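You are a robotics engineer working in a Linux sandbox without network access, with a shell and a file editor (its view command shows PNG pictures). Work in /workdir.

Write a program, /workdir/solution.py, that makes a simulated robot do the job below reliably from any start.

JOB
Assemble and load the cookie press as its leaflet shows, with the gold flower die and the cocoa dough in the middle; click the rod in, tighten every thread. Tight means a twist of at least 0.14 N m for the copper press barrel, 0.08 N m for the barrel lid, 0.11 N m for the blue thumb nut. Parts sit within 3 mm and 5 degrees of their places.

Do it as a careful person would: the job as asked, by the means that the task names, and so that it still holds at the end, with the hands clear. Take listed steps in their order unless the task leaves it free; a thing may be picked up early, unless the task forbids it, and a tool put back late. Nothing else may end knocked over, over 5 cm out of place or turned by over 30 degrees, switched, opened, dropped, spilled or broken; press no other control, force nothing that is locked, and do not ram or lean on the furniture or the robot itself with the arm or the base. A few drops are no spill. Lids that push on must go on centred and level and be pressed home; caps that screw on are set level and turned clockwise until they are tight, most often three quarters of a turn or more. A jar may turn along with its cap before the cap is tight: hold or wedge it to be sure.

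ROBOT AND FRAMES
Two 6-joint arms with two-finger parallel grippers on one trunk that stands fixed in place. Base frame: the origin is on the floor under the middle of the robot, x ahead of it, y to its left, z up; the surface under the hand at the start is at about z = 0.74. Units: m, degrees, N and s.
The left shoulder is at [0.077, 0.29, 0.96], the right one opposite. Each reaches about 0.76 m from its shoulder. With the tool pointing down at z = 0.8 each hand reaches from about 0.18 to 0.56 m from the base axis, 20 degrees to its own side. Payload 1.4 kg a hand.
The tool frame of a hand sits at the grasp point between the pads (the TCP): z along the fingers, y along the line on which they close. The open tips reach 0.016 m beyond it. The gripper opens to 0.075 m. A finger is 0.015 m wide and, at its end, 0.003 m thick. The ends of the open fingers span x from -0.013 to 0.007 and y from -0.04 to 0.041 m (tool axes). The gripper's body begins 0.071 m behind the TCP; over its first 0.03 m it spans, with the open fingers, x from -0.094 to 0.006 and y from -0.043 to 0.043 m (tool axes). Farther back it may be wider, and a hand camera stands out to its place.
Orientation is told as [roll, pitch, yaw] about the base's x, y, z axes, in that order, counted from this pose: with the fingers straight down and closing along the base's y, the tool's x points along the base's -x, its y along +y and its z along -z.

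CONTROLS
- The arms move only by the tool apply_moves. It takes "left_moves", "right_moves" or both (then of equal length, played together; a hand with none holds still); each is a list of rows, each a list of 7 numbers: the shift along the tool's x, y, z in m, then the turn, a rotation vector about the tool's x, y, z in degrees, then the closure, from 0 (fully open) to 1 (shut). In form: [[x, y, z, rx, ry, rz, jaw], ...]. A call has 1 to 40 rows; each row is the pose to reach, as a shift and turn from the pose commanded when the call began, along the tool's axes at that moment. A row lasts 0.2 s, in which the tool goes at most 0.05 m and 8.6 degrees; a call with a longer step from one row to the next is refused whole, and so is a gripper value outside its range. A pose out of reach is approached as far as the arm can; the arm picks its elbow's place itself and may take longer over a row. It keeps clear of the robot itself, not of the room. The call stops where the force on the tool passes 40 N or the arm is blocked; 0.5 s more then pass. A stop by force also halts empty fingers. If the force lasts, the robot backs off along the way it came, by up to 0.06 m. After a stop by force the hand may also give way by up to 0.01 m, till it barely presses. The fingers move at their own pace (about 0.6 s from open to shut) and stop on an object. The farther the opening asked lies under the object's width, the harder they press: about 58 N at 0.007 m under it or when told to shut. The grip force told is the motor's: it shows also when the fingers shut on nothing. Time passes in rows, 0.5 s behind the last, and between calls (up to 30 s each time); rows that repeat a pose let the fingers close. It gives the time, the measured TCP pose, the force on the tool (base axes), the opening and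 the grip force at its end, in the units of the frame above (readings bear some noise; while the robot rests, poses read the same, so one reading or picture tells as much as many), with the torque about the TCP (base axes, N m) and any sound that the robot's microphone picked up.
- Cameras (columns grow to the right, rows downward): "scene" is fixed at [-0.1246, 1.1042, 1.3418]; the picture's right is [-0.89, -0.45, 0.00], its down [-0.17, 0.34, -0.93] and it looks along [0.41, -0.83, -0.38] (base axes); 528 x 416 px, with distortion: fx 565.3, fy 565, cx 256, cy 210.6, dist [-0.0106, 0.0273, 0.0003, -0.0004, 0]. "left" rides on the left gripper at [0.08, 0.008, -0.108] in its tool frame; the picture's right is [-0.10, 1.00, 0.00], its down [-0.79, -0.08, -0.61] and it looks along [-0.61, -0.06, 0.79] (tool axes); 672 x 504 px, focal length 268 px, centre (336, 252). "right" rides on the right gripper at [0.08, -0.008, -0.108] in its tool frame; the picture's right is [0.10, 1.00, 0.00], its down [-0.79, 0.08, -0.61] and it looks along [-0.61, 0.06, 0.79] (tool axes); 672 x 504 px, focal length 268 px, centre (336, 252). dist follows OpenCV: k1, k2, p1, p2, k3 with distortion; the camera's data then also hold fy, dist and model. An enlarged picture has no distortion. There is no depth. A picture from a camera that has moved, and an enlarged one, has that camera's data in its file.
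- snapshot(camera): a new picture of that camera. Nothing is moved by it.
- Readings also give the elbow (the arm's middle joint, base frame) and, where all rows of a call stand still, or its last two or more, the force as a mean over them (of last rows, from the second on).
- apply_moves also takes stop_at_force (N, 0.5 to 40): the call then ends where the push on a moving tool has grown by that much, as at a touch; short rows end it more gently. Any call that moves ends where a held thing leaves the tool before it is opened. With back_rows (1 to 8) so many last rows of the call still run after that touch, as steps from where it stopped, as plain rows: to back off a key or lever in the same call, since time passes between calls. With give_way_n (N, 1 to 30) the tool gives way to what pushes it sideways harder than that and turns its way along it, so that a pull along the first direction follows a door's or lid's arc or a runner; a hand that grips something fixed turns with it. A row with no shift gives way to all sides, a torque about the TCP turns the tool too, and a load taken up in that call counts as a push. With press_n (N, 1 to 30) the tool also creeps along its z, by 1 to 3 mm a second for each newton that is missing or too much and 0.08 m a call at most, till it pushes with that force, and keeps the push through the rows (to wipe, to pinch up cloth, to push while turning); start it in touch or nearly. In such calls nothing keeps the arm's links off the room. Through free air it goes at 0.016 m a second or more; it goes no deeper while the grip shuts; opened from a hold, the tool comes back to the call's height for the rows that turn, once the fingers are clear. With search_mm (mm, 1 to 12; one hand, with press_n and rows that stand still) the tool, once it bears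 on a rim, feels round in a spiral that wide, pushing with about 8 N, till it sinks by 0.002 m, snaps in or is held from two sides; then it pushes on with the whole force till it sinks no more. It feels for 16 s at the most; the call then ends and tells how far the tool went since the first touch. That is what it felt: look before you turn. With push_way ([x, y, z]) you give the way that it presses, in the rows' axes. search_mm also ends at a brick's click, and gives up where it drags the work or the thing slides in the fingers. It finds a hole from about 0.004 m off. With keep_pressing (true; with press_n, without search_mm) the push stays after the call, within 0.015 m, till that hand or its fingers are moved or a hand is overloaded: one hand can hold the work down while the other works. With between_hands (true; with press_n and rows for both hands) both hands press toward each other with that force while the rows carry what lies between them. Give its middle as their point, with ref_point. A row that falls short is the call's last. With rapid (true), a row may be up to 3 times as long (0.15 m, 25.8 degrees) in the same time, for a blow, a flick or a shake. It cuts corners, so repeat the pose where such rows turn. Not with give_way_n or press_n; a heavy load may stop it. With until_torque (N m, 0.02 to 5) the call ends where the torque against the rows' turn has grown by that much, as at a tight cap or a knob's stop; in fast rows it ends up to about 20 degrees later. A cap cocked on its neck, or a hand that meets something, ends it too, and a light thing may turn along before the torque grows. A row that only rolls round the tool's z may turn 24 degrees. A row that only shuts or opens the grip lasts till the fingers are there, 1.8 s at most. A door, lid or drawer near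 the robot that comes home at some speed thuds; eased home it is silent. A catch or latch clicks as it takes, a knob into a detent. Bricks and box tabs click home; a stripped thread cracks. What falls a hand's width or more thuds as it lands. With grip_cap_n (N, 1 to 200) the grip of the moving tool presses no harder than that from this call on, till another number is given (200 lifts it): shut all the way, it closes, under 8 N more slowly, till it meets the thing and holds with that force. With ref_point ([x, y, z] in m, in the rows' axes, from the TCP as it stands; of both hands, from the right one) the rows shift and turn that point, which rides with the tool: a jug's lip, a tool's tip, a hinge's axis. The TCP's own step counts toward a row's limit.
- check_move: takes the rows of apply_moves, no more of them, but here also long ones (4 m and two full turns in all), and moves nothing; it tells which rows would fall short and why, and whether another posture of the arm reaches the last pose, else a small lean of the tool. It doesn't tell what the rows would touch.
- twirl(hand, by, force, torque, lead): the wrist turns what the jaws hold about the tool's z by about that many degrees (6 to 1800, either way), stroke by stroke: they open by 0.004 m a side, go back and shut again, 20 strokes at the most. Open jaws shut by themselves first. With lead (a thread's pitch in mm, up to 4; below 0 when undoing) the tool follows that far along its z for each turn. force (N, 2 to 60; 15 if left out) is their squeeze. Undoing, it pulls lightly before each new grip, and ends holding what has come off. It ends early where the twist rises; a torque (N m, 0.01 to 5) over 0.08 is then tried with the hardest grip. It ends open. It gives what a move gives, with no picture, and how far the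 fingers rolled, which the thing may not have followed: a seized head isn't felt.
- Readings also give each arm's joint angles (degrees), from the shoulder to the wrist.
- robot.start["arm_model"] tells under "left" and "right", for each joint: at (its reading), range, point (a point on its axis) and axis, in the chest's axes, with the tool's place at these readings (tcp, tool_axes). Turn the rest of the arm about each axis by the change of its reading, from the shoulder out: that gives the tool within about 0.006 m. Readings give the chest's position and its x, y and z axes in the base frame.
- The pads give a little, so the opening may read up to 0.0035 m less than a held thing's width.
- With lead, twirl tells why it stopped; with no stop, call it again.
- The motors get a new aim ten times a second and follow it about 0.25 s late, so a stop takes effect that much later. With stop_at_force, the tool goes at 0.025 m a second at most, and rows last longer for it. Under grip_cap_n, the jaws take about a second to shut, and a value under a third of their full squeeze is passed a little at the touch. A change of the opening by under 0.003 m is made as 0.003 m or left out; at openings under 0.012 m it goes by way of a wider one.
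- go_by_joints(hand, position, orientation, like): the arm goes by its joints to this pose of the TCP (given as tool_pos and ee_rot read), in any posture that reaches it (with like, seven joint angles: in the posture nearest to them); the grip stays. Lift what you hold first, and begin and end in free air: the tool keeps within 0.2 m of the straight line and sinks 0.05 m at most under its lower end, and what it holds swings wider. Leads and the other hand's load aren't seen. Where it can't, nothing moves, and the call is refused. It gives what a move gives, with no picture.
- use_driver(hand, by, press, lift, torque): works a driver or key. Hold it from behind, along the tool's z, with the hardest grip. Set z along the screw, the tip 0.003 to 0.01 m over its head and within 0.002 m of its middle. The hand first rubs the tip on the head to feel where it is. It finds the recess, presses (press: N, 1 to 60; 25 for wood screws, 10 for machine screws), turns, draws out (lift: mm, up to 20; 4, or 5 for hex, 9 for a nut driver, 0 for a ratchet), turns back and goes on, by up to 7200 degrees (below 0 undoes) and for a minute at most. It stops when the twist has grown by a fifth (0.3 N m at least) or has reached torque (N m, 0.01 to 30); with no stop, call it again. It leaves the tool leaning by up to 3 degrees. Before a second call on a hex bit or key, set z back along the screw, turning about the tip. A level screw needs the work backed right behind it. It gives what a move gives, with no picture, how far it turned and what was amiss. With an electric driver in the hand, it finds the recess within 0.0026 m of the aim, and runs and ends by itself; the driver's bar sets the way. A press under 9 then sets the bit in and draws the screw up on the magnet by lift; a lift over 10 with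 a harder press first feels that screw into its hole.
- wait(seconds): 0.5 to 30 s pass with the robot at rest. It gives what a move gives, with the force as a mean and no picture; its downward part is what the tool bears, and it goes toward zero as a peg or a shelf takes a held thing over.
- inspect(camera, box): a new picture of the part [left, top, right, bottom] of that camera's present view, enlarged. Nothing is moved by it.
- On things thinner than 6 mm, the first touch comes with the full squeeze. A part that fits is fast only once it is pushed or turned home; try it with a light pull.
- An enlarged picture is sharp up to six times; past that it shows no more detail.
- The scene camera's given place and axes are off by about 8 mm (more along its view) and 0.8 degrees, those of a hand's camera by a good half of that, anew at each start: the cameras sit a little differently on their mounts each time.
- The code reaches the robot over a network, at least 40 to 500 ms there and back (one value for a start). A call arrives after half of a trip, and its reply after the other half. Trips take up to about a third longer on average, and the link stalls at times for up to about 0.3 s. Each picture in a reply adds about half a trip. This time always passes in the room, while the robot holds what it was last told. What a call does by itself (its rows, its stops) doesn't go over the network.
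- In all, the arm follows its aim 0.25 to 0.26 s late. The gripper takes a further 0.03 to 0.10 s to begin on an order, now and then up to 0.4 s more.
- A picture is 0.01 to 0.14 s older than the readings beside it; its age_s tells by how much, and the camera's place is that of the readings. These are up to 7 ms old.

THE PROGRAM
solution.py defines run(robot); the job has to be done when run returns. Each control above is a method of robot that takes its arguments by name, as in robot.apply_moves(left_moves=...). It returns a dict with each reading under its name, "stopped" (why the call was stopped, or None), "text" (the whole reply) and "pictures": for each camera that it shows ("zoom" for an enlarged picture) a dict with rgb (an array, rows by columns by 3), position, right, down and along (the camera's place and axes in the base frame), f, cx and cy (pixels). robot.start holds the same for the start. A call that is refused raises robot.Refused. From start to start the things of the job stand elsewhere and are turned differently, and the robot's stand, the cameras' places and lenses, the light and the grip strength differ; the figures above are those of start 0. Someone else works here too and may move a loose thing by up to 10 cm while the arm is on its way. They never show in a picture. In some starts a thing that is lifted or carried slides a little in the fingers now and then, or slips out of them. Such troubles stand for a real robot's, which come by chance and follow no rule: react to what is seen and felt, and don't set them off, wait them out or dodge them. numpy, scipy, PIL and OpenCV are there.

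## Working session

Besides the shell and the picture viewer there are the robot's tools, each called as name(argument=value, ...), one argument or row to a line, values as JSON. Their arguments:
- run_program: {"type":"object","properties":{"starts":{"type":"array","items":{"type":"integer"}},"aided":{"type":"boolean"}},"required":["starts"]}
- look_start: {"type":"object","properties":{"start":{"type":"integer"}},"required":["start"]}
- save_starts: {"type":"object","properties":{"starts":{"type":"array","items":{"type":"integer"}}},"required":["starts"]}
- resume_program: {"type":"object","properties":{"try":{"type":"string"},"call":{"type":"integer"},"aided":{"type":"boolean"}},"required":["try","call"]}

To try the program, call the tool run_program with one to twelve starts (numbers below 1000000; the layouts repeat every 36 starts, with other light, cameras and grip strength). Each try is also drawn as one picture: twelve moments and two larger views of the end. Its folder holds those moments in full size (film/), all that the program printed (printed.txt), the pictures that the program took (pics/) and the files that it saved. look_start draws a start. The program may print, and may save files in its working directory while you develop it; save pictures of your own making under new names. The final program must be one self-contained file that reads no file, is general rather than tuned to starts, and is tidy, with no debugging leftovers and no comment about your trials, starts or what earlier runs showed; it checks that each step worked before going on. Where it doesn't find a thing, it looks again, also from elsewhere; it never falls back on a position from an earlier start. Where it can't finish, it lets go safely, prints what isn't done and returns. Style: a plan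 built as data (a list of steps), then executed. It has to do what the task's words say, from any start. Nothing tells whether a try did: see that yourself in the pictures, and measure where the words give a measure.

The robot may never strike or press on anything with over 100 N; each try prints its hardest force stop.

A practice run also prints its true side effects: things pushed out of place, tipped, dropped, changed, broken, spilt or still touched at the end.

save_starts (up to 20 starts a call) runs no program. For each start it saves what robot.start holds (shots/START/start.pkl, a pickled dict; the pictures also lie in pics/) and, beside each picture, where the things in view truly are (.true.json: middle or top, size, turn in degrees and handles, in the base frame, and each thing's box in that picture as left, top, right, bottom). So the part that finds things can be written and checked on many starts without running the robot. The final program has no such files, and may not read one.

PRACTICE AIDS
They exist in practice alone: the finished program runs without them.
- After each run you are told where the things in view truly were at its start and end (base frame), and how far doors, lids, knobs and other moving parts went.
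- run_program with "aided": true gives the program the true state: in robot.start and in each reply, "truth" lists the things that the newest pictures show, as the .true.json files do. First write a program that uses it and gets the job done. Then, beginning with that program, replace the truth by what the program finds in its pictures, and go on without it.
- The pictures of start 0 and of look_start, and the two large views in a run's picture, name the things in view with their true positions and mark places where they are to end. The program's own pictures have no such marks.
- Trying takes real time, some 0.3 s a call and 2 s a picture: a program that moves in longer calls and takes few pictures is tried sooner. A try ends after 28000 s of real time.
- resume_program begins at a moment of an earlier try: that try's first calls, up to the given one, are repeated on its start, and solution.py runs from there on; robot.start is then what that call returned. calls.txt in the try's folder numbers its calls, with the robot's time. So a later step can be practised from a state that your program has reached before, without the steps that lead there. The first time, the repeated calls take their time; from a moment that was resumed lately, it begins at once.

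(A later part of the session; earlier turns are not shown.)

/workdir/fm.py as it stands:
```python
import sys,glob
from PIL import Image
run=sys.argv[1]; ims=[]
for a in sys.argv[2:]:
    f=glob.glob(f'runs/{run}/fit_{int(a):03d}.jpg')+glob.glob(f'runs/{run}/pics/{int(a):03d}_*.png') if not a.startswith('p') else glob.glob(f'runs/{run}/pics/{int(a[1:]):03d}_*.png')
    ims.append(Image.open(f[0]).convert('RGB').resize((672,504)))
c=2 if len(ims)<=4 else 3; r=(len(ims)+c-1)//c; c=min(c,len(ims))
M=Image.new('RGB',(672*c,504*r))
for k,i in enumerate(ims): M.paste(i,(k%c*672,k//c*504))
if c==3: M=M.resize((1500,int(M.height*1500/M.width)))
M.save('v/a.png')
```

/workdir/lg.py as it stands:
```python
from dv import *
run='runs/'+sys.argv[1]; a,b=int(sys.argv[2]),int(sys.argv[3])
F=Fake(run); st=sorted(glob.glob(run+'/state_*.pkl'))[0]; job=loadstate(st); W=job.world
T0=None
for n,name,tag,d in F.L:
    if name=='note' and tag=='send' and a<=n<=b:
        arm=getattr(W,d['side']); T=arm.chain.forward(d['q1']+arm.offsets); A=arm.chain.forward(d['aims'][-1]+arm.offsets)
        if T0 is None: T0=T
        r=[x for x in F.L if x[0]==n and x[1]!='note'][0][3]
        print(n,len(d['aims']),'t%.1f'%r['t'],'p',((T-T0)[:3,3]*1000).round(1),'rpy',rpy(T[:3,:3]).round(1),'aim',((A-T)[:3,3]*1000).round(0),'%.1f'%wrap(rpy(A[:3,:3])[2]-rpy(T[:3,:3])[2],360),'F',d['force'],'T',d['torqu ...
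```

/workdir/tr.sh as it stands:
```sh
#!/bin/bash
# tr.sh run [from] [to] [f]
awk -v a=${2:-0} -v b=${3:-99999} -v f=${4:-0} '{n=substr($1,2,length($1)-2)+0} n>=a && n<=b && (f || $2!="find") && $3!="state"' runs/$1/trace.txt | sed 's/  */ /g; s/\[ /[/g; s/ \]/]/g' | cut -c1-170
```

run_program(
  starts=[106,116,123,126,127,128,129,130,131,132,133,134],
)

```text
start 106: the program ran to its end; ended at 1288 s after 1011 calls; force stops 0; side effects: none; picture: runs/114_start106/film.png
truly, at the start (base frame, m): cookie press foot middle [0.527, 0.115, 0.756], turned -171.0 degrees; flower die middle [0.507, 0.366, 0.763], turned -95.0 degrees; honey dough round middle [0.517, -0.075, 0.759], turned -88.0 degrees; cocoa dough round middle [0.455, -0.041, 0.759], turned -88.0 degrees; honey dough round middle [0.457, -0.112, 0.759], turned -88.0 degrees; press piston middle [0.37, 0.228, 0.753], turned 0.0 degrees; press handle middle [0.56, -0.198, 0.746], turned -177.0 degrees; copper press barrel middle [0.677, 0.143, 0.765], turned 27.0 degrees; piston rod middle [0.667, -0.017, 0.795], turned -61.0 degrees; barrel lid middle [0.652, 0.258, 0.751], turned 142.0 degrees; blue thumb nut middle [0.504, 0.281, 0.748], turned -85.0 degrees; dough plate middle [0.476, -0.076, 0.746], turned -88.0 degrees; star die middle [0.427, 0.373, 0.763], turned -95.0 degrees; die holder middle [0.507, 0.366, 0.75], turned -95.0 degrees; rod holder middle [0.667, -0.017, 0.756], turned -61.0 degrees; ribbon die middle [0.587, 0.359, 0.763], turned -95.0 degrees
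truly, at the end (base frame, m): cookie press foot middle [0.397, 0.245, 0.756], turned 102.0 degrees; flower die middle [0.396, 0.246, 0.76], turned -67.0 degrees; honey dough round middle [0.396, 0.244, 0.833], turned -46.0 degrees; cocoa dough round middle [0.396, 0.245, 0.804], turned -56.0 degrees; honey dough round middle [0.396, 0.245, 0.775], turned -58.0 degrees; press piston middle [0.397, 0.245, 0.861], turned 3.0 degrees; press handle middle [0.397, 0.245, 0.937], turned 146.0 degrees; copper press barrel middle [0.397, 0.245, 0.82], turned 70.0 degrees; piston rod middle [0.397, 0.245, 0.906], turned -41.0 degrees; barrel lid middle [0.397, 0.245, 0.876], turned 128.0 degrees; blue thumb nut middle [0.397, 0.245, 0.952], turned -74.0 degrees; star die middle [0.427, 0.373, 0.763], turned -95.0 degrees; die holder middle [0.507, 0.366, 0.75], turned -95.0 degrees; ribbon die middle [0.587, 0.359, 0.763], turned -95.0 degrees; dough plate middle [0.476, -0.076, 0.746], turned -88.0 degrees; sugar bee middle [0.645, 0.51, 0.764], turned 0.0 degrees
[1011] done t 1288 real 2203

start 116: the program ran to its end; ended at 1491 s after 1094 calls; force stops 0; side effects: none; picture: runs/114_start116/film.png
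truly, at the start (base frame, m): cookie press foot middle [0.473, 0.13, 0.756], turned 169.0 degrees; flower die middle [0.461, 0.271, 0.763], turned -76.0 degrees; honey dough round middle [0.458, -0.05, 0.759], turned -101.0 degrees; cocoa dough round middle [0.404, -0.003, 0.759], turned -101.0 degrees; honey dough round middle [0.391, -0.073, 0.759], turned -101.0 degrees; press piston middle [0.354, 0.168, 0.753], turned 146.0 degrees; press handle middle [0.578, 0.109, 0.746], turned -42.0 degrees; copper press barrel middle [0.659, 0.335, 0.765], turned -100.0 degrees; piston rod middle [0.573, 0.015, 0.795], turned -85.0 degrees; barrel lid middle [0.381, 0.377, 0.751], turned 170.0 degrees; blue thumb nut middle [0.566, -0.15, 0.748], turned 143.0 degrees; dough plate middle [0.418, -0.042, 0.746], turned -101.0 degrees; star die middle [0.383, 0.252, 0.763], turned -76.0 degrees; die holder middle [0.461, 0.271, 0.75], turned -76.0 degrees; rod holder middle [0.573, 0.015, 0.756], turned -85.0 degrees; ribbon die middle [0.539, 0.291, 0.763], turned -76.0 degrees
truly, at the end (base frame, m): cookie press foot middle [0.369, 0.333, 0.756], turned -96.0 degrees; honey dough round middle [0.368, 0.335, 0.833], turned 41.0 degrees; cocoa dough round middle [0.367, 0.334, 0.804], turned -45.0 degrees; honey dough round middle [0.368, 0.333, 0.775], turned -154.0 degrees; press piston middle [0.369, 0.334, 0.861], turned 150.0 degrees; press handle middle [0.37, 0.334, 0.937], turned 2.0 degrees; copper press barrel middle [0.369, 0.333, 0.82], turned -73.0 degrees; piston rod middle [0.369, 0.334, 0.906], turned -87.0 degrees; barrel lid middle [0.369, 0.333, 0.876], turned 169.0 degrees; blue thumb nut middle [0.369, 0.334, 0.952], turned -18.0 degrees; star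 die middle [0.383, 0.252, 0.763], turned -76.0 degrees; die holder middle [0.461, 0.271, 0.75], turned -76.0 degrees; ribbon die middle [0.539, 0.291, 0.763], turned -76.0 degrees; pick holder middle [0.595, 0.645, 0.752], turned -90.0 degrees
[319] insert honey: the honey is not in the fingers
[342] insert honey: the honey is not where a hand can get at it
[351] insert honey: the honey is not where a hand can get at it
[360] insert honey: the honey is not where a hand can get at it
[1094] done t 1490 real 2277

start 123: the program ran to its end; ended at 1304 s after 895 calls; force stops 0; side effects: none; picture: runs/114_start123/film.png
truly, at the start (base frame, m): cookie press foot middle [0.521, 0.004, 0.756], turned 104.0 degrees; flower die middle [0.33, 0.26, 0.763], turned -92.0 degrees; honey dough round middle [0.353, -0.156, 0.759], turned -95.0 degrees; cocoa dough round middle [0.295, -0.115, 0.759], turned -95.0 degrees; honey dough round middle [0.288, -0.186, 0.759], turned -95.0 degrees; press piston middle [0.287, 0.086, 0.753], turned 141.0 degrees; press handle middle [0.522, -0.187, 0.746], turned 15.0 degrees; copper press barrel middle [0.418, 0.379, 0.765], turned 7.0 degrees; piston rod middle [0.493, -0.114, 0.795], turned -71.0 degrees; barrel lid middle [0.457, 0.122, 0.751], turned -111.0 degrees; blue thumb nut middle [0.298, 0.015, 0.748], turned -132.0 degrees; dough plate middle [0.312, -0.152, 0.746], turned -95.0 degrees; star die middle [0.25, 0.263, 0.763], turned -92.0 degrees; die holder middle [0.33, 0.26, 0.75], turned -92.0 degrees; rod holder middle [0.493, -0.114, 0.756], turned -71.0 degrees; ribbon die middle [0.41, 0.257, 0.763], turned -92.0 degrees
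truly, at the end (base frame, m): cookie press foot middle [0.34, 0.172, 0.756], turned 89.0 degrees; flower die middle [0.341, 0.173, 0.76], turned -151.0 degrees; cocoa dough round middle [0.34, 0.171, 0.804], turned -51.0 degrees; press piston middle [0.341, 0.172, 0.861], turned 158.0 degrees; press handle middle [0.341, 0.172, 0.937], turned -48.0 degrees; copper press barrel middle [0.34, 0.172, 0.82], turned 62.0 degrees; piston rod middle [0.341, 0.172, 0.906], turned -49.0 degrees; barrel lid middle [0.34, 0.172, 0.876], turned -82.0 degrees; blue thumb nut middle [0.341, 0.172, 0.952], turned -133.0 degrees; star die middle [0.25, 0.263, 0.763], turned -92.0 degrees; die holder middle [0.33, 0.26, 0.75], turned -92.0 degrees; ribbon die middle [0.41, 0.257, 0.763], turned -92.0 degrees; sugar bee middle [0.495, 0.46, 0.764], turned 0.0 degrees; sugar flower middle [0.495, 0.505, 0.762], turned 0.0 degrees; sugar bee middle [0.495, 0.55, 0.764], turned 0.0 degrees; dough plate middle [0.312, -0.152, 0.746], turned -95.0 degrees
[895] done t 1304 real 2219

start 126: the program ran to its end; ended at 1447 s after 1073 calls; force stops 0; side effects: none; picture: runs/114_start126/film.png
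truly, at the start (base frame, m): cookie press foot middle [0.551, 0.032, 0.756], turned -36.0 degrees; flower die middle [0.583, 0.241, 0.763], turned -86.0 degrees; honey dough round middle [0.498, -0.142, 0.759], turned -99.0 degrees; cocoa dough round middle [0.443, -0.097, 0.759], turned -99.0 degrees; honey dough round middle [0.431, -0.167, 0.759], turned -99.0 degrees; press piston middle [0.557, 0.132, 0.753], turned 30.0 degrees; press handle middle [0.66, 0.121, 0.746], turned 78.0 degrees; copper press barrel middle [0.532, 0.356, 0.765], turned 45.0 degrees; piston rod middle [0.642, -0.075, 0.795], turned -107.0 degrees; barrel lid middle [0.441, 0.045, 0.751], turned 27.0 degrees; blue thumb nut middle [0.396, 0.186, 0.748], turned -114.0 degrees; dough plate middle [0.457, -0.135, 0.746], turned -99.0 degrees; sugar bee middle [0.595, 0.46, 0.764], turned 0.0 degrees; star die middle [0.503, 0.236, 0.763], turned -86.0 degrees; sugar flower middle [0.595, 0.505, 0.762], turned 0.0 degrees; sugar bee middle [0.595, 0.55, 0.764], turned 0.0 degrees
truly, at the end (base frame, m): cookie press foot middle [0.357, 0.267, 0.756], turned 95.0 degrees; flower die middle [0.358, 0.267, 0.76], turned -109.0 degrees; honey dough round middle [0.356, 0.267, 0.833], turned -17.0 degrees; cocoa dough round middle [0.357, 0.265, 0.804], turned -63.0 degrees; press piston middle [0.358, 0.267, 0.861], turned 121.0 degrees; press handle middle [0.357, 0.267, 0.937], turned 167.0 degrees; copper press barrel middle [0.357, 0.267, 0.82], turned -101.0 degrees; barrel lid middle [0.357, 0.267, 0.876], turned 51.0 degrees; blue thumb nut middle [0.358, 0.267, 0.952], turned -141.0 degrees; star die middle [0.503, 0.236, 0.763], turned -86.0 degrees; sugar bee middle [0.595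, 0.46, 0.764], turned 0.0 degrees; sugar flower middle [0.595, 0.505, 0.762], turned 0.0 degrees; dough plate middle [0.457, -0.135, 0.746], turned -99.0 degrees; sugar bee middle [0.595, 0.55, 0.764], turned 0.0 degrees; die holder middle [0.583, 0.241, 0.75], turned -86.0 degrees; sugar flower middle [0.595, 0.595, 0.762], turned 0.0 degrees
[85] insert die: the left arm was stopped: stopped in row 20 (left hand): the held thing left the tool; the commanded pose is now the measured one
[131] insert barrel: the barrel lies another way than was thought
[133] insert barrel: the barrel lies another way than was thought
[1073] done t 1447 real 2419

start 127: the program ran to its end; ended at 1470 s after 943 calls; force stops 0; side effects: none; picture: runs/114_start127/film.png
truly, at the start (base frame, m): cookie press foot middle [0.431, 0.009, 0.756], turned -109.0 degrees; flower die middle [0.483, 0.315, 0.763], turned -58.0 degrees; honey dough round middle [0.45, -0.161, 0.759], turned -91.0 degrees; cocoa dough round middle [0.389, -0.124, 0.759], turned -91.0 degrees; honey dough round middle [0.388, -0.195, 0.759], turned -91.0 degrees; press piston middle [0.467, 0.16, 0.753], turned 33.0 degrees; press handle middle [0.566, -0.165, 0.746], turned -132.0 degrees; copper press barrel middle [0.571, 0.168, 0.765], turned 1.0 degrees; piston rod middle [0.556, -0.065, 0.795], turned -95.0 degrees; barrel lid middle [0.336, 0.146, 0.751], turned 14.0 degrees; blue thumb nut middle [0.52, 0.042, 0.748], turned 105.0 degrees; dough plate middle [0.409, -0.16, 0.746], turned -91.0 degrees; star die middle [0.415, 0.273, 0.763], turned -58.0 degrees; die holder middle [0.483, 0.315, 0.75], turned -58.0 degrees; sugar bee middle [0.545, 0.46, 0.764], turned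 0.0 degrees; sugar flower middle [0.545, 0.505, 0.762], turned 0.0 degrees
truly, at the end (base frame, m): cookie press foot middle [0.336, 0.332, 0.756], turned -83.0 degrees; flower die middle [0.336, 0.332, 0.76], turned -53.0 degrees; honey dough round middle [0.336, 0.333, 0.775], turned -12.0 degrees; press piston middle [0.337, 0.332, 0.861], turned 19.0 degrees; press handle middle [0.336, 0.333, 0.937], turned 0.0 degrees; copper press barrel middle [0.336, 0.332, 0.82], turned -71.0 degrees; piston rod middle [0.337, 0.332, 0.906], turned -89.0 degrees; barrel lid middle [0.336, 0.332, 0.876], turned 41.0 degrees; blue thumb nut middle [0.337, 0.332, 0.952], turned 107.0 degrees; star die middle [0.415, 0.273, 0.763], turned -58.0 degrees; die holder middle [0.483, 0.315, 0.75], turned -58.0 degrees; sugar bee middle [0.545, 0.46, 0.764], turned 0.0 degrees; dough plate middle [0.409, -0.16, 0.746], turned -91.0 degrees; ribbon die middle [0.551, 0.357, 0.763], turned -58.0 degrees; pick holder middle [0.545, 0.595, 0.752], turned -90.0 degrees; honey-topped comb cake middle [0.63, 0.536, 0.756], turned -90.0 degrees
[943] done t 1470 real 2439

start 128: the program ran to its end; ended at 1192 s after 861 calls; force stops 0; side effects: none; picture: runs/114_start128/film.png
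truly, at the start (base frame, m): cookie press foot middle [0.44, 0.095, 0.756], turned 28.0 degrees; flower die middle [0.385, 0.322, 0.763], turned -90.0 degrees; honey dough round middle [0.379, -0.07, 0.759], turned -93.0 degrees; cocoa dough round middle [0.319, -0.032, 0.759], turned -93.0 degrees; honey dough round middle [0.316, -0.103, 0.759], turned -93.0 degrees; press piston middle [0.471, 0.43, 0.753], turned -32.0 degrees; press handle middle [0.564, -0.12, 0.746], turned 167.0 degrees; copper press barrel middle [0.527, 0.232, 0.765], turned -39.0 degrees; piston rod middle [0.504, -0.047, 0.795], turned -95.0 degrees; barrel lid middle [0.291, 0.118, 0.751], turned 64.0 degrees; blue thumb nut middle [0.211, 0.031, 0.748], turned 178.0 degrees; dough plate middle [0.338, -0.068, 0.746], turned -93.0 degrees; star die middle [0.305, 0.322, 0.763], turned -90.0 degrees; die holder middle [0.385, 0.322, 0.75], turned -90.0 degrees; ribbon die middle [0.465, 0.322, 0.763], turned -90.0 degrees; rod holder middle [0.504, -0.047, 0.756], turned -95.0 degrees
truly, at the end (base frame, m): cookie press foot middle [0.36, 0.239, 0.756], turned -5.0 degrees; flower die middle [0.36, 0.239, 0.76], turned -138.0 degrees; cocoa dough round middle [0.359, 0.239, 0.804], turned -66.0 degrees; honey dough round middle [0.359, 0.239, 0.775], turned -48.0 degrees; press piston middle [0.361, 0.239, 0.861], turned -80.0 degrees; press handle middle [0.361, 0.239, 0.938], turned -17.0 degrees; copper press barrel middle [0.36, 0.239, 0.82], turned 71.0 degrees; piston rod middle [0.361, 0.239, 0.906], turned -107.0 degrees; barrel lid middle [0.36, 0.239, 0.876], turned 94.0 degrees; blue thumb nut middle [0.361, 0.239, 0.952], turned -89.0 degrees; star die middle [0.305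, 0.322, 0.763], turned -90.0 degrees; die holder middle [0.385, 0.322, 0.75], turned -90.0 degrees; ribbon die middle [0.465, 0.322, 0.763], turned -90.0 degrees; pick holder middle [0.495, 0.645, 0.752], turned -90.0 degrees; honey-topped comb cake middle [0.58, 0.586, 0.756], turned -90.0 degrees; dough plate middle [0.338, -0.068, 0.746], turned -93.0 degrees
[861] done t 1192 real 1850

start 129: the program ran to its end; ended at 1701 s after 1045 calls; force stops 0; side effects: none; picture: runs/114_start129/film.png
truly, at the start (base frame, m): cookie press foot middle [0.55, 0.07, 0.756], turned 37.0 degrees; flower die middle [0.433, 0.307, 0.763], turned -96.0 degrees; honey dough round middle [0.492, -0.13, 0.759], turned -83.0 degrees; cocoa dough round middle [0.427, -0.102, 0.759], turned -83.0 degrees; honey dough round middle [0.435, -0.172, 0.759], turned -83.0 degrees; press piston middle [0.33, 0.002, 0.753], turned -58.0 degrees; press handle middle [0.603, -0.076, 0.746], turned 91.0 degrees; copper press barrel middle [0.44, 0.189, 0.765], turned 6.0 degrees; piston rod middle [0.662, 0.032, 0.795], turned -52.0 degrees; barrel lid middle [0.361, 0.102, 0.751], turned 17.0 degrees; blue thumb nut middle [0.384, 0.21, 0.748], turned 108.0 degrees; dough plate middle [0.451, -0.135, 0.746], turned -83.0 degrees; star die middle [0.353, 0.316, 0.763], turned -96.0 degrees; die holder middle [0.433, 0.307, 0.75], turned -96.0 degrees; ribbon die middle [0.512, 0.299, 0.763], turned -96.0 degrees
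truly, at the end (base frame, m): cookie press foot middle [0.342, 0.196, 0.756], turned 47.0 degrees; flower die middle [0.342, 0.196, 0.76], turned -125.0 degrees; honey dough round middle [0.343, 0.196, 0.775], turned 0.0 degrees; press piston middle [0.343, 0.195, 0.861], turned -39.0 degrees; press handle middle [0.343, 0.195, 0.937], turned -55.0 degrees; copper press barrel middle [0.342, 0.196, 0.82], turned 129.0 degrees; piston rod middle [0.343, 0.195, 0.906], turned -56.0 degrees; barrel lid middle [0.342, 0.196, 0.876], turned 29.0 degrees; blue thumb nut middle [0.343, 0.195, 0.952], turned -140.0 degrees; star die middle [0.353, 0.316, 0.763], turned -96.0 degrees; die holder middle [0.433, 0.307, 0.75], turned -96.0 degrees; ribbon die middle [0.512, 0.299, 0.763], turned -96.0 degrees; sugar bee middle [0.595, 0.46, 0.764], turned 0.0 degrees; dough plate middle [0.451, -0.135, 0.746], turned -83.0 degrees; sugar flower middle [0.595, 0.505, 0.762], turned 0.0 degrees; sugar bee middle [0.595, 0.55, 0.764], turned 0.0 degrees
[1045] done t 1701 real 2663

start 130: the program ran to its end; ended at 1160 s after 872 calls; force stops 0; side effects: none; picture: runs/114_start130/film.png
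truly, at the start (base frame, m): cookie press foot middle [0.412, 0.191, 0.756], turned 123.0 degrees; flower die middle [0.415, 0.342, 0.763], turned -80.0 degrees; honey dough round middle [0.357, -0.09, 0.759], turned -82.0 degrees; cocoa dough round middle [0.291, -0.064, 0.759], turned -82.0 degrees; honey dough round middle [0.301, -0.134, 0.759], turned -82.0 degrees; press piston middle [0.256, 0.247, 0.753], turned -75.0 degrees; press handle middle [0.542, -0.102, 0.746], turned -1.0 degrees; copper press barrel middle [0.541, 0.183, 0.765], turned 103.0 degrees; piston rod middle [0.402, 0.06, 0.795], turned -77.0 degrees; barrel lid middle [0.261, 0.155, 0.751], turned -44.0 degrees; blue thumb nut middle [0.291, 0.059, 0.748], turned -21.0 degrees; star die middle [0.336, 0.328, 0.763], turned -80.0 degrees; dough plate middle [0.316, -0.096, 0.746], turned -82.0 degrees; rod holder middle [0.402, 0.06, 0.756], turned -77.0 degrees; die holder middle [0.415, 0.342, 0.75], turned -80.0 degrees; ribbon die middle [0.494, 0.356, 0.763], turned -80.0 degrees
truly, at the end (base frame, m): cookie press foot middle [0.397, 0.25, 0.756], turned 88.0 degrees; flower die middle [0.398, 0.25, 0.76], turned -104.0 degrees; press piston middle [0.398, 0.249, 0.861], turned -27.0 degrees; press handle middle [0.397, 0.25, 0.938], turned 104.0 degrees; copper press barrel middle [0.397, 0.25, 0.82], turned 74.0 degrees; piston rod middle [0.397, 0.249, 0.906], turned -75.0 degrees; barrel lid middle [0.397, 0.25, 0.876], turned -18.0 degrees; blue thumb nut middle [0.397, 0.249, 0.952], turned -19.0 degrees; star die middle [0.336, 0.328, 0.763], turned -80.0 degrees; die holder middle [0.415, 0.342, 0.75], turned -80.0 degrees; ribbon die middle [0.494, 0.356, 0.763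], turned -80.0 degrees; pick holder middle [0.495, 0.645, 0.752], turned -90.0 degrees; dough plate middle [0.316, -0.096, 0.746], turned -82.0 degrees; honey-topped comb cake middle [0.58, 0.586, 0.756], turned -90.0 degrees; rod holder middle [0.402, 0.06, 0.756], turned -77.0 degrees
[872] done t 1160 real 1901

start 131: the program ran to its end; ended at 1144 s after 899 calls; force stops 0; side effects: none; picture: runs/114_start131/film.png
truly, at the start (base frame, m): cookie press foot middle [0.339, 0.262, 0.756], turned -32.0 degrees; flower die middle [0.479, 0.458, 0.763], turned -83.0 degrees; honey dough round middle [0.401, -0.001, 0.759], turned -88.0 degrees; cocoa dough round middle [0.338, 0.033, 0.759], turned -88.0 degrees; honey dough round middle [0.34, -0.038, 0.759], turned -88.0 degrees; press piston middle [0.496, 0.192, 0.753], turned 78.0 degrees; press handle middle [0.626, -0.014, 0.746], turned 79.0 degrees; copper press barrel middle [0.488, 0.304, 0.765], turned -115.0 degrees; piston rod middle [0.5, 0.052, 0.795], turned -87.0 degrees; barrel lid middle [0.62, 0.102, 0.751], turned 164.0 degrees; blue thumb nut middle [0.4, 0.151, 0.748], turned -159.0 degrees; star die middle [0.399, 0.448, 0.763], turned -83.0 degrees; dough plate middle [0.36, -0.002, 0.746], turned -88.0 degrees; die holder middle [0.479, 0.458, 0.75], turned -83.0 degrees; rod holder middle [0.5, 0.052, 0.756], turned -87.0 degrees
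truly, at the end (base frame, m): cookie press foot middle [0.355, 0.308, 0.756], turned -18.0 degrees; flower die middle [0.355, 0.308, 0.76], turned -93.0 degrees; cocoa dough round middle [0.355, 0.309, 0.804], turned -44.0 degrees; press piston middle [0.356, 0.308, 0.861], turned 55.0 degrees; press handle middle [0.356, 0.308, 0.937], turned -14.0 degrees; copper press barrel middle [0.355, 0.308, 0.82], turned -63.0 degrees; piston rod middle [0.356, 0.308, 0.906], turned 166.0 degrees; barrel lid middle [0.355, 0.308, 0.876], turned 175.0 degrees; blue thumb nut middle [0.356, 0.308, 0.952], turned -157.0 degrees; star die middle [0.399, 0.448, 0.763], turned -83.0 degrees; die holder middle [0.479, 0.458, 0.75], turned -83.0 degrees; ribbon die middle [0.558, 0.469, 0.763], turned -83.0 degrees
[899] done t 1144 real 2089

start 132: the program ran to its end; ended at 1589 s after 884 calls; force stops 0; side effects: none; picture: runs/114_start132/film.png
truly, at the start (base frame, m): cookie press foot middle [0.507, 0.255, 0.756], turned -81.0 degrees; honey dough round middle [0.46, 0.034, 0.759], turned -87.0 degrees; cocoa dough round middle [0.397, 0.066, 0.759], turned -87.0 degrees; honey dough round middle [0.401, -0.005, 0.759], turned -87.0 degrees; press piston middle [0.611, 0.2, 0.753], turned 162.0 degrees; press handle middle [0.622, 0.039, 0.746], turned 0.0 degrees; copper press barrel middle [0.437, 0.498, 0.765], turned 132.0 degrees; piston rod middle [0.553, 0.102, 0.795], turned -95.0 degrees; barrel lid middle [0.313, 0.233, 0.751], turned -53.0 degrees; blue thumb nut middle [0.277, 0.046, 0.748], turned 170.0 degrees; dough plate middle [0.419, 0.031, 0.746], turned -87.0 degrees; star die middle [0.445, 0.361, 0.763], turned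 -88.0 degrees; rod holder middle [0.553, 0.102, 0.756], turned -95.0 degrees; die holder middle [0.524, 0.364, 0.75], turned -88.0 degrees
truly, at the end (base frame, m): cookie press foot middle [0.353, 0.325, 0.756], turned -82.0 degrees; flower die middle [0.353, 0.325, 0.76], turned -34.0 degrees; honey dough round middle [0.352, 0.326, 0.833], turned -61.0 degrees; cocoa dough round middle [0.354, 0.326, 0.804], turned -59.0 degrees; honey dough round middle [0.352, 0.325, 0.775], turned -74.0 degrees; press piston middle [0.353, 0.325, 0.861], turned 148.0 degrees; press handle middle [0.353, 0.325, 0.937], turned -17.0 degrees; copper press barrel middle [0.353, 0.325, 0.82], turned 65.0 degrees; piston rod middle [0.353, 0.325, 0.906], turned -106.0 degrees; barrel lid middle [0.353, 0.325, 0.876], turned -40.0 degrees; blue thumb nut middle [0.353, 0.325, 0.952], turned -167.0 degrees; star die middle [0.445, 0.361, 0.763], turned -88.0 degrees; die holder middle [0.524, 0.364, 0.75], turned -88.0 degrees; ribbon die middle [0.604, 0.367, 0.763], turned -88.0 degrees; sugar bee middle [0.545, 0.61, 0.764], turned 0.0 degrees
[137] insert barrel: the left arm was stopped: stopped in row 6 (left hand): the held thing left the tool; the commanded pose is now the measured one
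[884] done t 1589 real 2534

start 133: the program ran to its end; ended at 1185 s after 879 calls; force stops 0; side effects: none; picture: runs/114_start133/film.png
truly, at the start (base frame, m): cookie press foot middle [0.475, 0.071, 0.756], turned 74.0 degrees; flower die middle [0.517, 0.365, 0.763], turned -79.0 degrees; honey dough round middle [0.449, -0.101, 0.759], turned -90.0 degrees; cocoa dough round middle [0.387, -0.065, 0.759], turned -90.0 degrees; honey dough round middle [0.387, -0.136, 0.759], turned -90.0 degrees; press piston middle [0.352, 0.104, 0.753], turned 165.0 degrees; press handle middle [0.589, -0.092, 0.746], turned 63.0 degrees; copper press barrel middle [0.594, 0.232, 0.765], turned 62.0 degrees; piston rod middle [0.593, 0.026, 0.795], turned -90.0 degrees; barrel lid middle [0.366, 0.216, 0.751], turned -15.0 degrees; blue thumb nut middle [0.466, 0.192, 0.748], turned 44.0 degrees; dough plate middle [0.408, -0.101, 0.746], turned -90.0 degrees; star die middle [0.439, 0.351, 0.763], turned -79.0 degrees; die holder middle [0.517, 0.365, 0.75], turned -79.0 degrees; sugar bee middle [0.595, 0.51, 0.764], turned 0.0 degrees; rod holder middle [0.593, 0.026, 0.756], turned -90.0 degrees
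truly, at the end (base frame, m): cookie press foot middle [0.368, 0.247, 0.756], turned 130.0 degrees; flower die middle [0.367, 0.246, 0.76], turned -92.0 degrees; honey dough round middle [0.368, 0.245, 0.775], turned -52.0 degrees; press piston middle [0.369, 0.247, 0.861], turned 157.0 degrees; press handle middle [0.369, 0.247, 0.937], turned -13.0 degrees; copper press barrel middle [0.368, 0.247, 0.82], turned 59.0 degrees; piston rod middle [0.369, 0.247, 0.906], turned -101.0 degrees; barrel lid middle [0.368, 0.247, 0.876], turned 11.0 degrees; blue thumb nut middle [0.369, 0.247, 0.952], turned -6.0 degrees; star die middle [0.439, 0.351, 0.763], turned -79.0 degrees; die holder middle [0.517, 0.365, 0.75], turned -79.0 degrees; ribbon die middle [0.596, 0.38, 0.763], turned -79.0 degrees; sugar flower middle [0.595, 0.555, 0.762], turned 0.0 degrees; dough plate middle [0.408, -0.101, 0.746], turned -90.0 degrees; sugar flower middle [0.595, 0.645, 0.762], turned 0.0 degrees; pick holder middle [0.595, 0.645, 0.752], turned -90.0 degrees
[879] done t 1185 real 2073

start 134: the program ran to its end; ended at 1245 s after 892 calls; force stops 0; side effects: none; picture: runs/114_start134/film.png
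truly, at the start (base frame, m): cookie press foot middle [0.419, 0.126, 0.756], turned -82.0 degrees; flower die middle [0.478, 0.41, 0.763], turned -65.0 degrees; honey dough round middle [0.497, -0.029, 0.759], turned -77.0 degrees; cocoa dough round middle [0.429, -0.008, 0.759], turned -77.0 degrees; honey dough round middle [0.445, -0.077, 0.759], turned -77.0 degrees; press piston middle [0.531, 0.196, 0.753], turned 117.0 degrees; press handle middle [0.626, -0.083, 0.746], turned -138.0 degrees; copper press barrel middle [0.633, 0.155, 0.765], turned 155.0 degrees; piston rod middle [0.617, 0.051, 0.795], turned -55.0 degrees; barrel lid middle [0.643, 0.266, 0.751], turned 49.0 degrees; blue thumb nut middle [0.453, 0.211, 0.748], turned -5.0 degrees; star die middle [0.406, 0.376, 0.763], turned -65.0 degrees; die holder middle [0.478, 0.41, 0.75], turned -65.0 degrees; dough plate middle [0.457, -0.038, 0.746], turned -77.0 degrees; rod holder middle [0.617, 0.051, 0.756], turned -55.0 degrees; ribbon die middle [0.551, 0.443, 0.763], turned -65.0 degrees
truly, at the end (base frame, m): cookie press foot middle [0.362, 0.263, 0.756], turned -80.0 degrees; flower die middle [0.361, 0.263, 0.76], turned -108.0 degrees; honey dough round middle [0.361, 0.264, 0.833], turned -52.0 degrees; honey dough round middle [0.36, 0.262, 0.775], turned -47.0 degrees; press piston middle [0.362, 0.262, 0.861], turned 113.0 degrees; press handle middle [0.362, 0.262, 0.937], turned 128.0 degrees; copper press barrel middle [0.362, 0.263, 0.82], turned -97.0 degrees; piston rod middle [0.362, 0.262, 0.906], turned -51.0 degrees; barrel lid middle [0.362, 0.263, 0.876], turned 36.0 degrees; blue thumb nut middle [0.362, 0.262, 0.952], turned -39.0 degrees; star die middle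 [0.406, 0.376, 0.763], turned -65.0 degrees; die holder middle [0.478, 0.41, 0.75], turned -65.0 degrees; ribbon die middle [0.551, 0.443, 0.763], turned -65.0 degrees; sugar bee middle [0.595, 0.56, 0.764], turned 0.0 degrees; sugar flower middle [0.595, 0.605, 0.762], turned 0.0 degrees; sugar bee middle [0.595, 0.65, 0.764], turned 0.0 degrees
[604] insert handle: the handle is not where it was
[892] done t 1245 real 2131
```

```bash
cd /workdir; ./tr.sh 114_start116 285 400 1 | cut -c1-190 | head -70
```

```text
[289] twist barrel asked 70 screwed 722 result 0.305 tq [-0.07 -0.05 0.05] F [-1.5 -0.3 5.9] w 47.0
[294] find foot sup 0.72 seen 429 shift [-1.17 -0.06 0.35] turn [-0.01 0.05 0.]
[295] find barrel sup 0.93 seen 418 shift [0.69 -1.94 -0.44] turn [0.04 0.42 0.]
[295] level barrel 24.7 tilt 0.5
[295] == step 5 insert honey
[297] find honey sup 0.21 seen 145 shift [-5.74 -7.81 -0.37] turn [-0.12 0.13 -0.]
[298] find honey sup 0.65 seen 150 shift [20.21 21.41 2.65] turn [-0.26 0.09 0.]
[301] find honey sup 0.14 seen 143 shift [1.01 1.03 0.46] turn [-0.02 -0. 0.]
[302] find honey sup 0.29 seen 143 shift [9.14 0.62 0.29] turn [0.03 -0.03 0.]
[302] find honey sup 0.39 seen 144 shift [7.22 1.55 -1.36] turn [0.46 2.94 0.21]
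[302] find honey sup 0.32 seen 156 shift [10.23 -0.73 0.3] turn [1.33 -0.23 -0.06]
[302] find honey sup 0.25 seen 137 shift [7.25 -0.43 -7.1] turn [-0.22 -4.01 0.01]
[302] find honey sup 0.26 seen 136 shift [2.86 -1.24 -7.61] turn [-7.98 -2.16 2.15]
[302] find honey sup 0.25 seen 128 shift [3.9 -2.18 -8.19] turn [-4.83 4.48 0.81]
[302] find honey sup 0.44 seen 120 shift [10.19 -1.87 -7.9] turn [6.95 7.64 -0.09]
[302] find honey sup 0.25 seen 136 shift [1.73 3.9 -3.84] turn [4.3 3.92 -0.06]
[302] find honey sup 0.26 seen 131 shift [8.05 -2.41 -8.99] turn [-5.87 0.85 0.97]
[319] find honey sup 0.19 seen 115 shift [0.74 -1.27 1.63] turn [0.16 0.03 -0.]
[319] find honey sup 0.44 seen 72 shift [13.83 -14.54 11.33] turn [14.06 13.66 -0.33]
[319] !! insert honey: the honey is not in the fingers
[329] lower from 6.0 to -9.0 reached -11.5 off [0.32 -2.06] tilt 0.3 F [0.7 -0.7 0.]
[332] find honey sup 0.04 seen 154 shift [-1.71 -10.56 2.07] turn [0. -0. 0.]
[333] find honey sup 0.09 seen 139 shift [6.66 -19.18 1.29] turn [-0. -0.01 -0.]
[333] find honey sup 0.12 seen 156 shift [1.83 -7.53 9.28] turn [-4.79 -0.07 0.]
[333] find honey sup 0.12 seen 156 shift [-0.33 -7.01 10.39] turn [-1.7 -0.66 0.05]
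[333] find honey sup 0.13 seen 155 shift [-2.4 -8.52 7.28] turn [-0.87 -2.02 -0.04]
[333] find honey sup 0.16 seen 154 shift [-1.9 -8.71 6.51] turn [2.03 -7.33 0.2]
[333] find honey sup 0.19 seen 151 shift [-4.68 -6.13 9.23] turn [1.45 -3.04 -0.34]
[333] find honey sup 0.10 seen 151 shift [-1.94 -6.39 7.85] turn [3.29 1.07 0.1]
[333] find honey sup 0.10 seen 151 shift [0.35 -6.33 7.3] turn [1.95 1.2 0.08]
[333] find honey sup 0.11 seen 154 shift [0.91 -6.85 7.65] turn [-5.62 4.82 -0.]
[342] !! insert honey: the honey is not where a hand can get at it
[351] !! insert honey: the honey is not where a hand can get at it
[360] !! insert honey: the honey is not where a hand can get at it
[372] find honey sup 0.92 seen 151 shift [-0.7 1.65 -0.69] turn [0.24 -0.23 -0.24]
[375] find honey sup 0.96 seen 97 shift [0.57 -0.1 0.18] turn [0.01 -0.01 0.53]
[383] find honey sup 0.92 seen 137 shift [0.51 0.67 0.28] turn [2.6 -2.07 0.2]
[383] take honey right cost 10.7 lean 51 w 38.2 f 0.7 grip err [0.24 -0.19 0.71] [-0.31 3.31 0.49]
[391] lower from 6.0 to -9.0 reached 2.9 off [0.94 1.12] tilt 0.3 F [0.4 0.7 -0.2]
[394] find honey sup 0.98 seen 107 shift [0.4 -0.96 4.56] turn [0. -0.06 0.]
[398] find honey sup 0.80 seen 154 shift [-3.13 -1.09 -3.17] turn [-0.33 0.08 0.]
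```

```bash
cd /workdir && ./tr.sh 114_start126 75 150 1 | cut -c1-190 | head -50; echo; ./tr.sh 114_start134 590 630 1 | cut -c1-190 | head -30
```

```text
[78] find die sup 0.84 seen 405 shift [0.22 0.83 -0.96] turn [-0.02 0.11 0.]
[83] find die sup 0.79 seen 388 shift [-0.25 -0.4 0.44] turn [0.07 0.12 -0.]
[83] take die left cost 4.3 lean 0 w 46.0 f 19.8 grip err [-0.05 0.03 1.25] [-0.02 -0.03 -0.04]
[84] find die sup 0.81 seen 388 shift [0. 0.01 0.] turn [0.01 0.01 -0.]
[85] STOPPED stopped in row 20 (left hand): the held thing left the tool; the commanded pose is now the measured one
[85] !! insert die: the left arm was stopped: stopped in row 20 (left hand): the held thing left the tool; the commanded pose is now the measured one
[98] find die sup 0.85 seen 407 shift [2.1 0.82 1.38] turn [0.23 0.06 0.]
[100] find die sup 0.84 seen 406 shift [0.27 0.2 -0.55] turn [0.13 -0. -0.]
[105] find die sup 0.88 seen 388 shift [0.33 0.28 0.3] turn [0.05 -0.05 -0.]
[105] take die left cost 4.3 lean 10 w 46.2 f 19.9 grip err [-0.09 -0.02 1.43] [-0.45 -0.06 0.31]
[106] find die sup 0.88 seen 388 shift [0. 0.01 -0.01] turn [0.01 -0.01 -0.]
[108] find die sup 0.88 seen 388 shift [-0.02 0. 0.01] turn [-0.01 0.05 -0.]
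[109] find foot sup 0.88 seen 692 shift [1.87 -2.59 -1.37] turn [-0.15 -0.13 0.]
[112] find die sup 0.89 seen 387 shift [-0.09 0.03 0.08] turn [0.01 0.05 -0.]
[112] find press sup 0.79 seen 304 shift [0.18 0.51 -0.16] turn [0.02 -0.01 -0.]
[112] sight die shift [0.17 0.49 -0.16] at [0.92 -1.68 40.67]
[116] find die sup 0.89 seen 387 shift [0.01 -0. -0.01] turn [0. -0. 0.]
[116] find press sup 0.82 seen 293 shift [0.22 0.88 0.38] turn [0.03 -0.03 -0.]
[116] sight die shift [0.2 0.86 0.38] at [-0.26 -1.45 36.77]
[118] find die sup 0.90 seen 387 shift [0.01 -0. -0.01] turn [-0.01 -0.01 -0.]
[118] find press sup 0.82 seen 294 shift [0.39 1.16 -0.16] turn [0.03 -0.04 -0.]
[118] sight die shift [0.36 1.14 -0.16] at [-0.21 -1.37 36.74]
[123] lower from 36.3 to 30.3 reached 30.9 off [-1.92 -0.16] tilt 0.4 F [0.2 -0.2 1.2]
[124] find die sup 0.88 seen 371 shift [-0.06 0.01 0.05] turn [0.03 0.02 0.]
[124] find press sup 0.82 seen 339 shift [-0.04 -0.8 -0.1] turn [0.01 -0.02 -0.]
[124] sight die shift [-0.04 -0.81 -0.1] at [-1.33 0.16 30.91]
[127] find foot sup 0.89 seen 551 shift [-0.07 -0.74 0.64] turn [0.09 -0.12 -0.]
[128] find die sup 0.84 seen 258 shift [-1.47 0.4 1.51] turn [0.1 0.1 0.]
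[128] in_place die True [-1.53 0.02 18.51] tilt 0.1
[128] == step 3 insert barrel
[130] find barrel sup 0.41 seen 405 shift [6.04 0.01 0.94] turn [-0.02 0.02 -0.5]
[130] find barrel sup 0.36 seen 624 shift [6.34 0.8 1.8] turn [-0.14 0.12 0.26]
[131] find barrel sup 0.38 seen 410 shift [7.87 0.58 -0.21] turn [-0.12 0.11 -1.1]
[131] find barrel sup 0.46 seen 647 shift [10.74 -0.5 0.33] turn [-0.1 0.11 -3.47]
[131] find barrel sup 0.32 seen 417 shift [9.61 0.08 -6.84] turn [-0.19 0.48 -0.04]
[131] find barrel sup 0.41 seen 416 shift [8.35 3.51 -0.35] turn [-2.53 -3.19 0.14]
[131] find barrel sup 0.27 seen 393 shift [1.22 -2.73 -15.04] turn [-0.19 0.01 -0.22]
[131] find barrel sup 0.23 seen 315 shift [6.12 -8.45 -3.52] turn [0.41 0.86 0.25]
[131] find barrel sup 0.22 seen 314 shift [8.36 -0.95 1.9] turn [0.44 0.16 0.17]
[131] find barrel sup 0.43 seen 405 shift [6.61 0.23 -1.67] turn [2.83 3.49 -0.38]
[131] find barrel sup 0.34 seen 400 shift [5.81 -0.69 -0.03] turn [2.44 3.51 -0.1]
[131] find barrel sup 0.28 seen 400 shift [7.11 0.21 -6.72] turn [-2. 1.33 0.13]
[131] !! insert barrel: the barrel lies another way than was thought
[133] find barrel sup 0.54 seen 579 shift [-0.93 0.49 -1.79] turn [-0.15 0.15 -0.55]
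[133] find barrel sup 0.82 seen 499 shift [-4.77 -3.2 -0.22] turn [-0.03 0.03 -0.99]
[133] !! insert barrel: the barrel lies another way than was thought
[135] find barrel sup 0.92 seen 368 shift [4.15 -0.79 -0.11] turn [0.29 -0.29 -0.2]
[135] find barrel sup 0.58 seen 638 shift [4.54 -0.81 1.] turn [-0.37 0.37 -0.45]
[139] find barrel sup 0.77 seen 292 shift [0.12 0.54 -0.32] turn [0.16 -0.17 -0.23]
[139] find barrel sup 0.64 seen 605 shift [-0.19 0.73 1.] turn [-0.18 0.19 0.13]

[590] twist lid asked 70 screwed 719 result 0.22 tq [-0.21 -0.06 -0.04] F [-3. 1.2 10.8] w 55.5
[595] find foot sup 0.86 seen 442 shift [0.72 -0.53 0.67] turn [-0.04 0.02 0.]
[596] find lid sup 0.84 seen 432 shift [-0.96 0.1 0.45] turn [-0. 0.48 -0.]
[596] level lid 127.5 tilt 0.5
[596] == step 13 inspect rod
[598] find foot sup 0.79 seen 980 shift [0.77 -0.85 2.22] turn [-0.08 -0.47 0.]
[599] find rod sup 0.76 seen 165 shift [1.16 -0.18 -0.53] turn [0.04 -0.27 -3.38]
[600] read_square yaw 44.5
[600] == step 14 insert handle
[603] find handle sup 0.01 seen 323 shift [0.91 -0.28 0.15] turn [-0. 0. 0.04]
[604] find handle sup 0.01 seen 317 shift [-1.71 3.66 0.23] turn [0. -0. 0.25]
[604] find handle sup 0.02 seen 274 shift [-1.22 1.06 -0.07] turn [-3.04 0.02 -0.66]
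[604] find handle sup 0.01 seen 326 shift [-1.48 0.7 -1.3] turn [-2.11 -0.09 -0.65]
[604] find handle sup 0.03 seen 256 shift [-0.79 -0.92 -5.99] turn [-0.52 -0.18 0.77]
[604] find handle sup 0.08 seen 329 shift [-2.48 3.41 1.99] turn [0.39 0.49 -0.3]
[604] find handle sup 0.02 seen 322 shift [-0.08 -1.02 -0.99] turn [0.7 -0.82 -0.83]
[604] find handle sup 0.01 seen 323 shift [0.05 -0.6 -1.74] turn [-1.43 -0.94 -1.51]
[604] find handle sup 0.01 seen 263 shift [-1.48 0.7 -1.64] turn [-0.44 -1.61 -0.39]
[604] find handle sup 0.02 seen 177 shift [2.87 -2.54 0.4] turn [-0.57 1.52 0.27]
[604] !! insert handle: the handle is not where it was
[615] find handle sup 0.81 seen 255 shift [8.47 0.6 2.5] turn [0.17 -0.2 0.19]
[617] find handle sup 0.74 seen 325 shift [0.82 -0.02 0.02] turn [0.32 0.03 -0.04]
[624] find handle sup 0.83 seen 177 shift [-0.04 0.33 1.74] turn [0.93 0.59 0.06]
[624] take handle right cost 11.7 lean 45 w 19.4 f 26.9 grip err [-0.81 -0.22 -1.55] [0.08 -0.47 0.33]
[626] find handle sup 0.85 seen 175 shift [0.02 -0.03 -0.01] turn [0.25 0.02 -0.02]
```

```bash
cd /workdir && python3 fm.py 114_start116 297 298 301 302 319 372; python3 lg.py 114_start116 295 320 | cut -c1-170
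```

```text
296 24 t437.7 p [0. 0. 0.] rpy [  0.5 -10.1 -45. ] aim [-2.  2. -8.] -0.1 F [ 0.9 -0.5  1.4] T [0.02 0.02 0.02] w54.0 
299 9 t440.4 p [ 24.1  25.3 -26.9] rpy [  0.1 -10.4 -44.8] aim [ -6.  -0. -10.] -0.3 F [ 1.  -2.8  0.5] T [0.03 0.01 0.04] w54.0 
300 1 t441.2 p [ 18.9  22.1 -30. ] rpy [ -0.5 -10.1 -44.9] aim [-7. -3. -7.] -0.2 F [-0.9  2.   0.8] T [0.06 0.01 0.03] w54.0 
303 1 t442.8 p [ 20.   20.9 -27.6] rpy [ -0.2 -10.3 -44.9] aim [-1. -3.  4.] -0.3 F [-3.4  4.2 -0.4] T [-0.04  0.01 -0.05] w54.0 
304 1 t443.6 p [ 18.8  21.3 -27.4] rpy [ -0.5 -10.  -45. ] aim [-4. -0. -3.] -0.2 F [-1.5  1.5  0.5] T [-0.04 -0.02  0.  ] w54.0 
305 1 t444.4 p [ 19.8  20.7 -25.8] rpy [ -0.5 -10.1 -45. ] aim [-4. -0. -5.] -0.2 F [-2.5  2.9 -0.3] T [ 0.   -0.05 -0.01] w54.0 
306 1 t445.1 p [ 17.7  23.8 -33.7] rpy [ -0.4  -9.6 -45. ] aim [-4.  0. -7.] -0.3 F [-2.1  3.3  0.6] T [ 0.   -0.03 -0.01] w54.0 
307 1 t445.9 p [ 16.   23.8 -32.2] rpy [ -0.6  -9.2 -45. ] aim [-0. -5.  9.] -0.2 F [-1.1  2.2 -1.7] T [-0.03 -0.04  0.02] w54.0 
308 1 t446.8 p [ 19.   22.5 -30.4] rpy [ -0.5  -9.8 -45. ] aim [ 1. -5.  7.] 0.1 F [-2.4  2.9  0.1] T [-0.02  0.01  0.02] w54.0 
309 1 t447.6 p [ 19.   22.4 -30.5] rpy [ -0.6  -9.9 -44.9] aim [-3. -1. -2.] -0.3 F [ 1.8 -3.1 -0.6] T [0.05 0.03 0.03] w54.0 
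310 2 t448.7 p [ 18.6  21.9 -30.7] rpy [ -0.6  -9.8 -45. ] aim [-3. -1. -2.] -0.2 F [-0.61  0.79 -0.08] T [-0.01 -0.01 -0.01] w48.0 
311 1 t449.7 p [ 18.6  21.8 -30.7] rpy [ -0.5  -9.8 -45. ] aim [-3. -0. -2.] -0.2 F [-0.72  0.8  -0.42] T [-0.01 -0.01 -0.01] w43.0 
312 1 t450.7 p [ 18.6  21.9 -30.6] rpy [ -0.5  -9.8 -45. ] aim [-3. -1. -2.] -0.2 F [-0.62  0.86 -0.14] T [ 0.02 -0.01  0.03] w38.0 
314 2 t452.8 p [ 18.6  21.8 -30.6] rpy [ -0.5  -9.8 -45. ] aim [-3. -0. -2.] -0.2 F [-0.59  0.68  0.08] T [ 0.02 -0.03 -0.01] w48.0 
315 1 t453.8 p [ 18.6  21.7 -30.6] rpy [ -0.5  -9.8 -45. ] aim [-3. -0. -2.] -0.2 F [-0.57  0.65 -0.07] T [-0.01  0.   -0.03] w43.0 
316 1 t454.8 p [ 18.6  21.7 -30.6] rpy [ -0.5  -9.8 -45. ] aim [-3. -0. -2.] -0.2 F [-0.67  0.64 -0.13] T [ 0.03  0.03 -0.01] w37.0 
318 5 t457.5 p [17.2 23.8 -4.8] rpy [ -0.5  -9.4 -44.9] aim [ 2. -4. 11.] -0.2 F [-0.1  1.9 -1.6] T [-0.02 -0.04  0.04] w37.0 
320 4 t459.1 p [16. 25. 16.] rpy [ -0.5  -9.2 -44.9] aim [ 2. -4. 12.] -0.2 F [-2.1  1.7 -2.6] T [-0.02 -0.02  0.02] w37.0 
```

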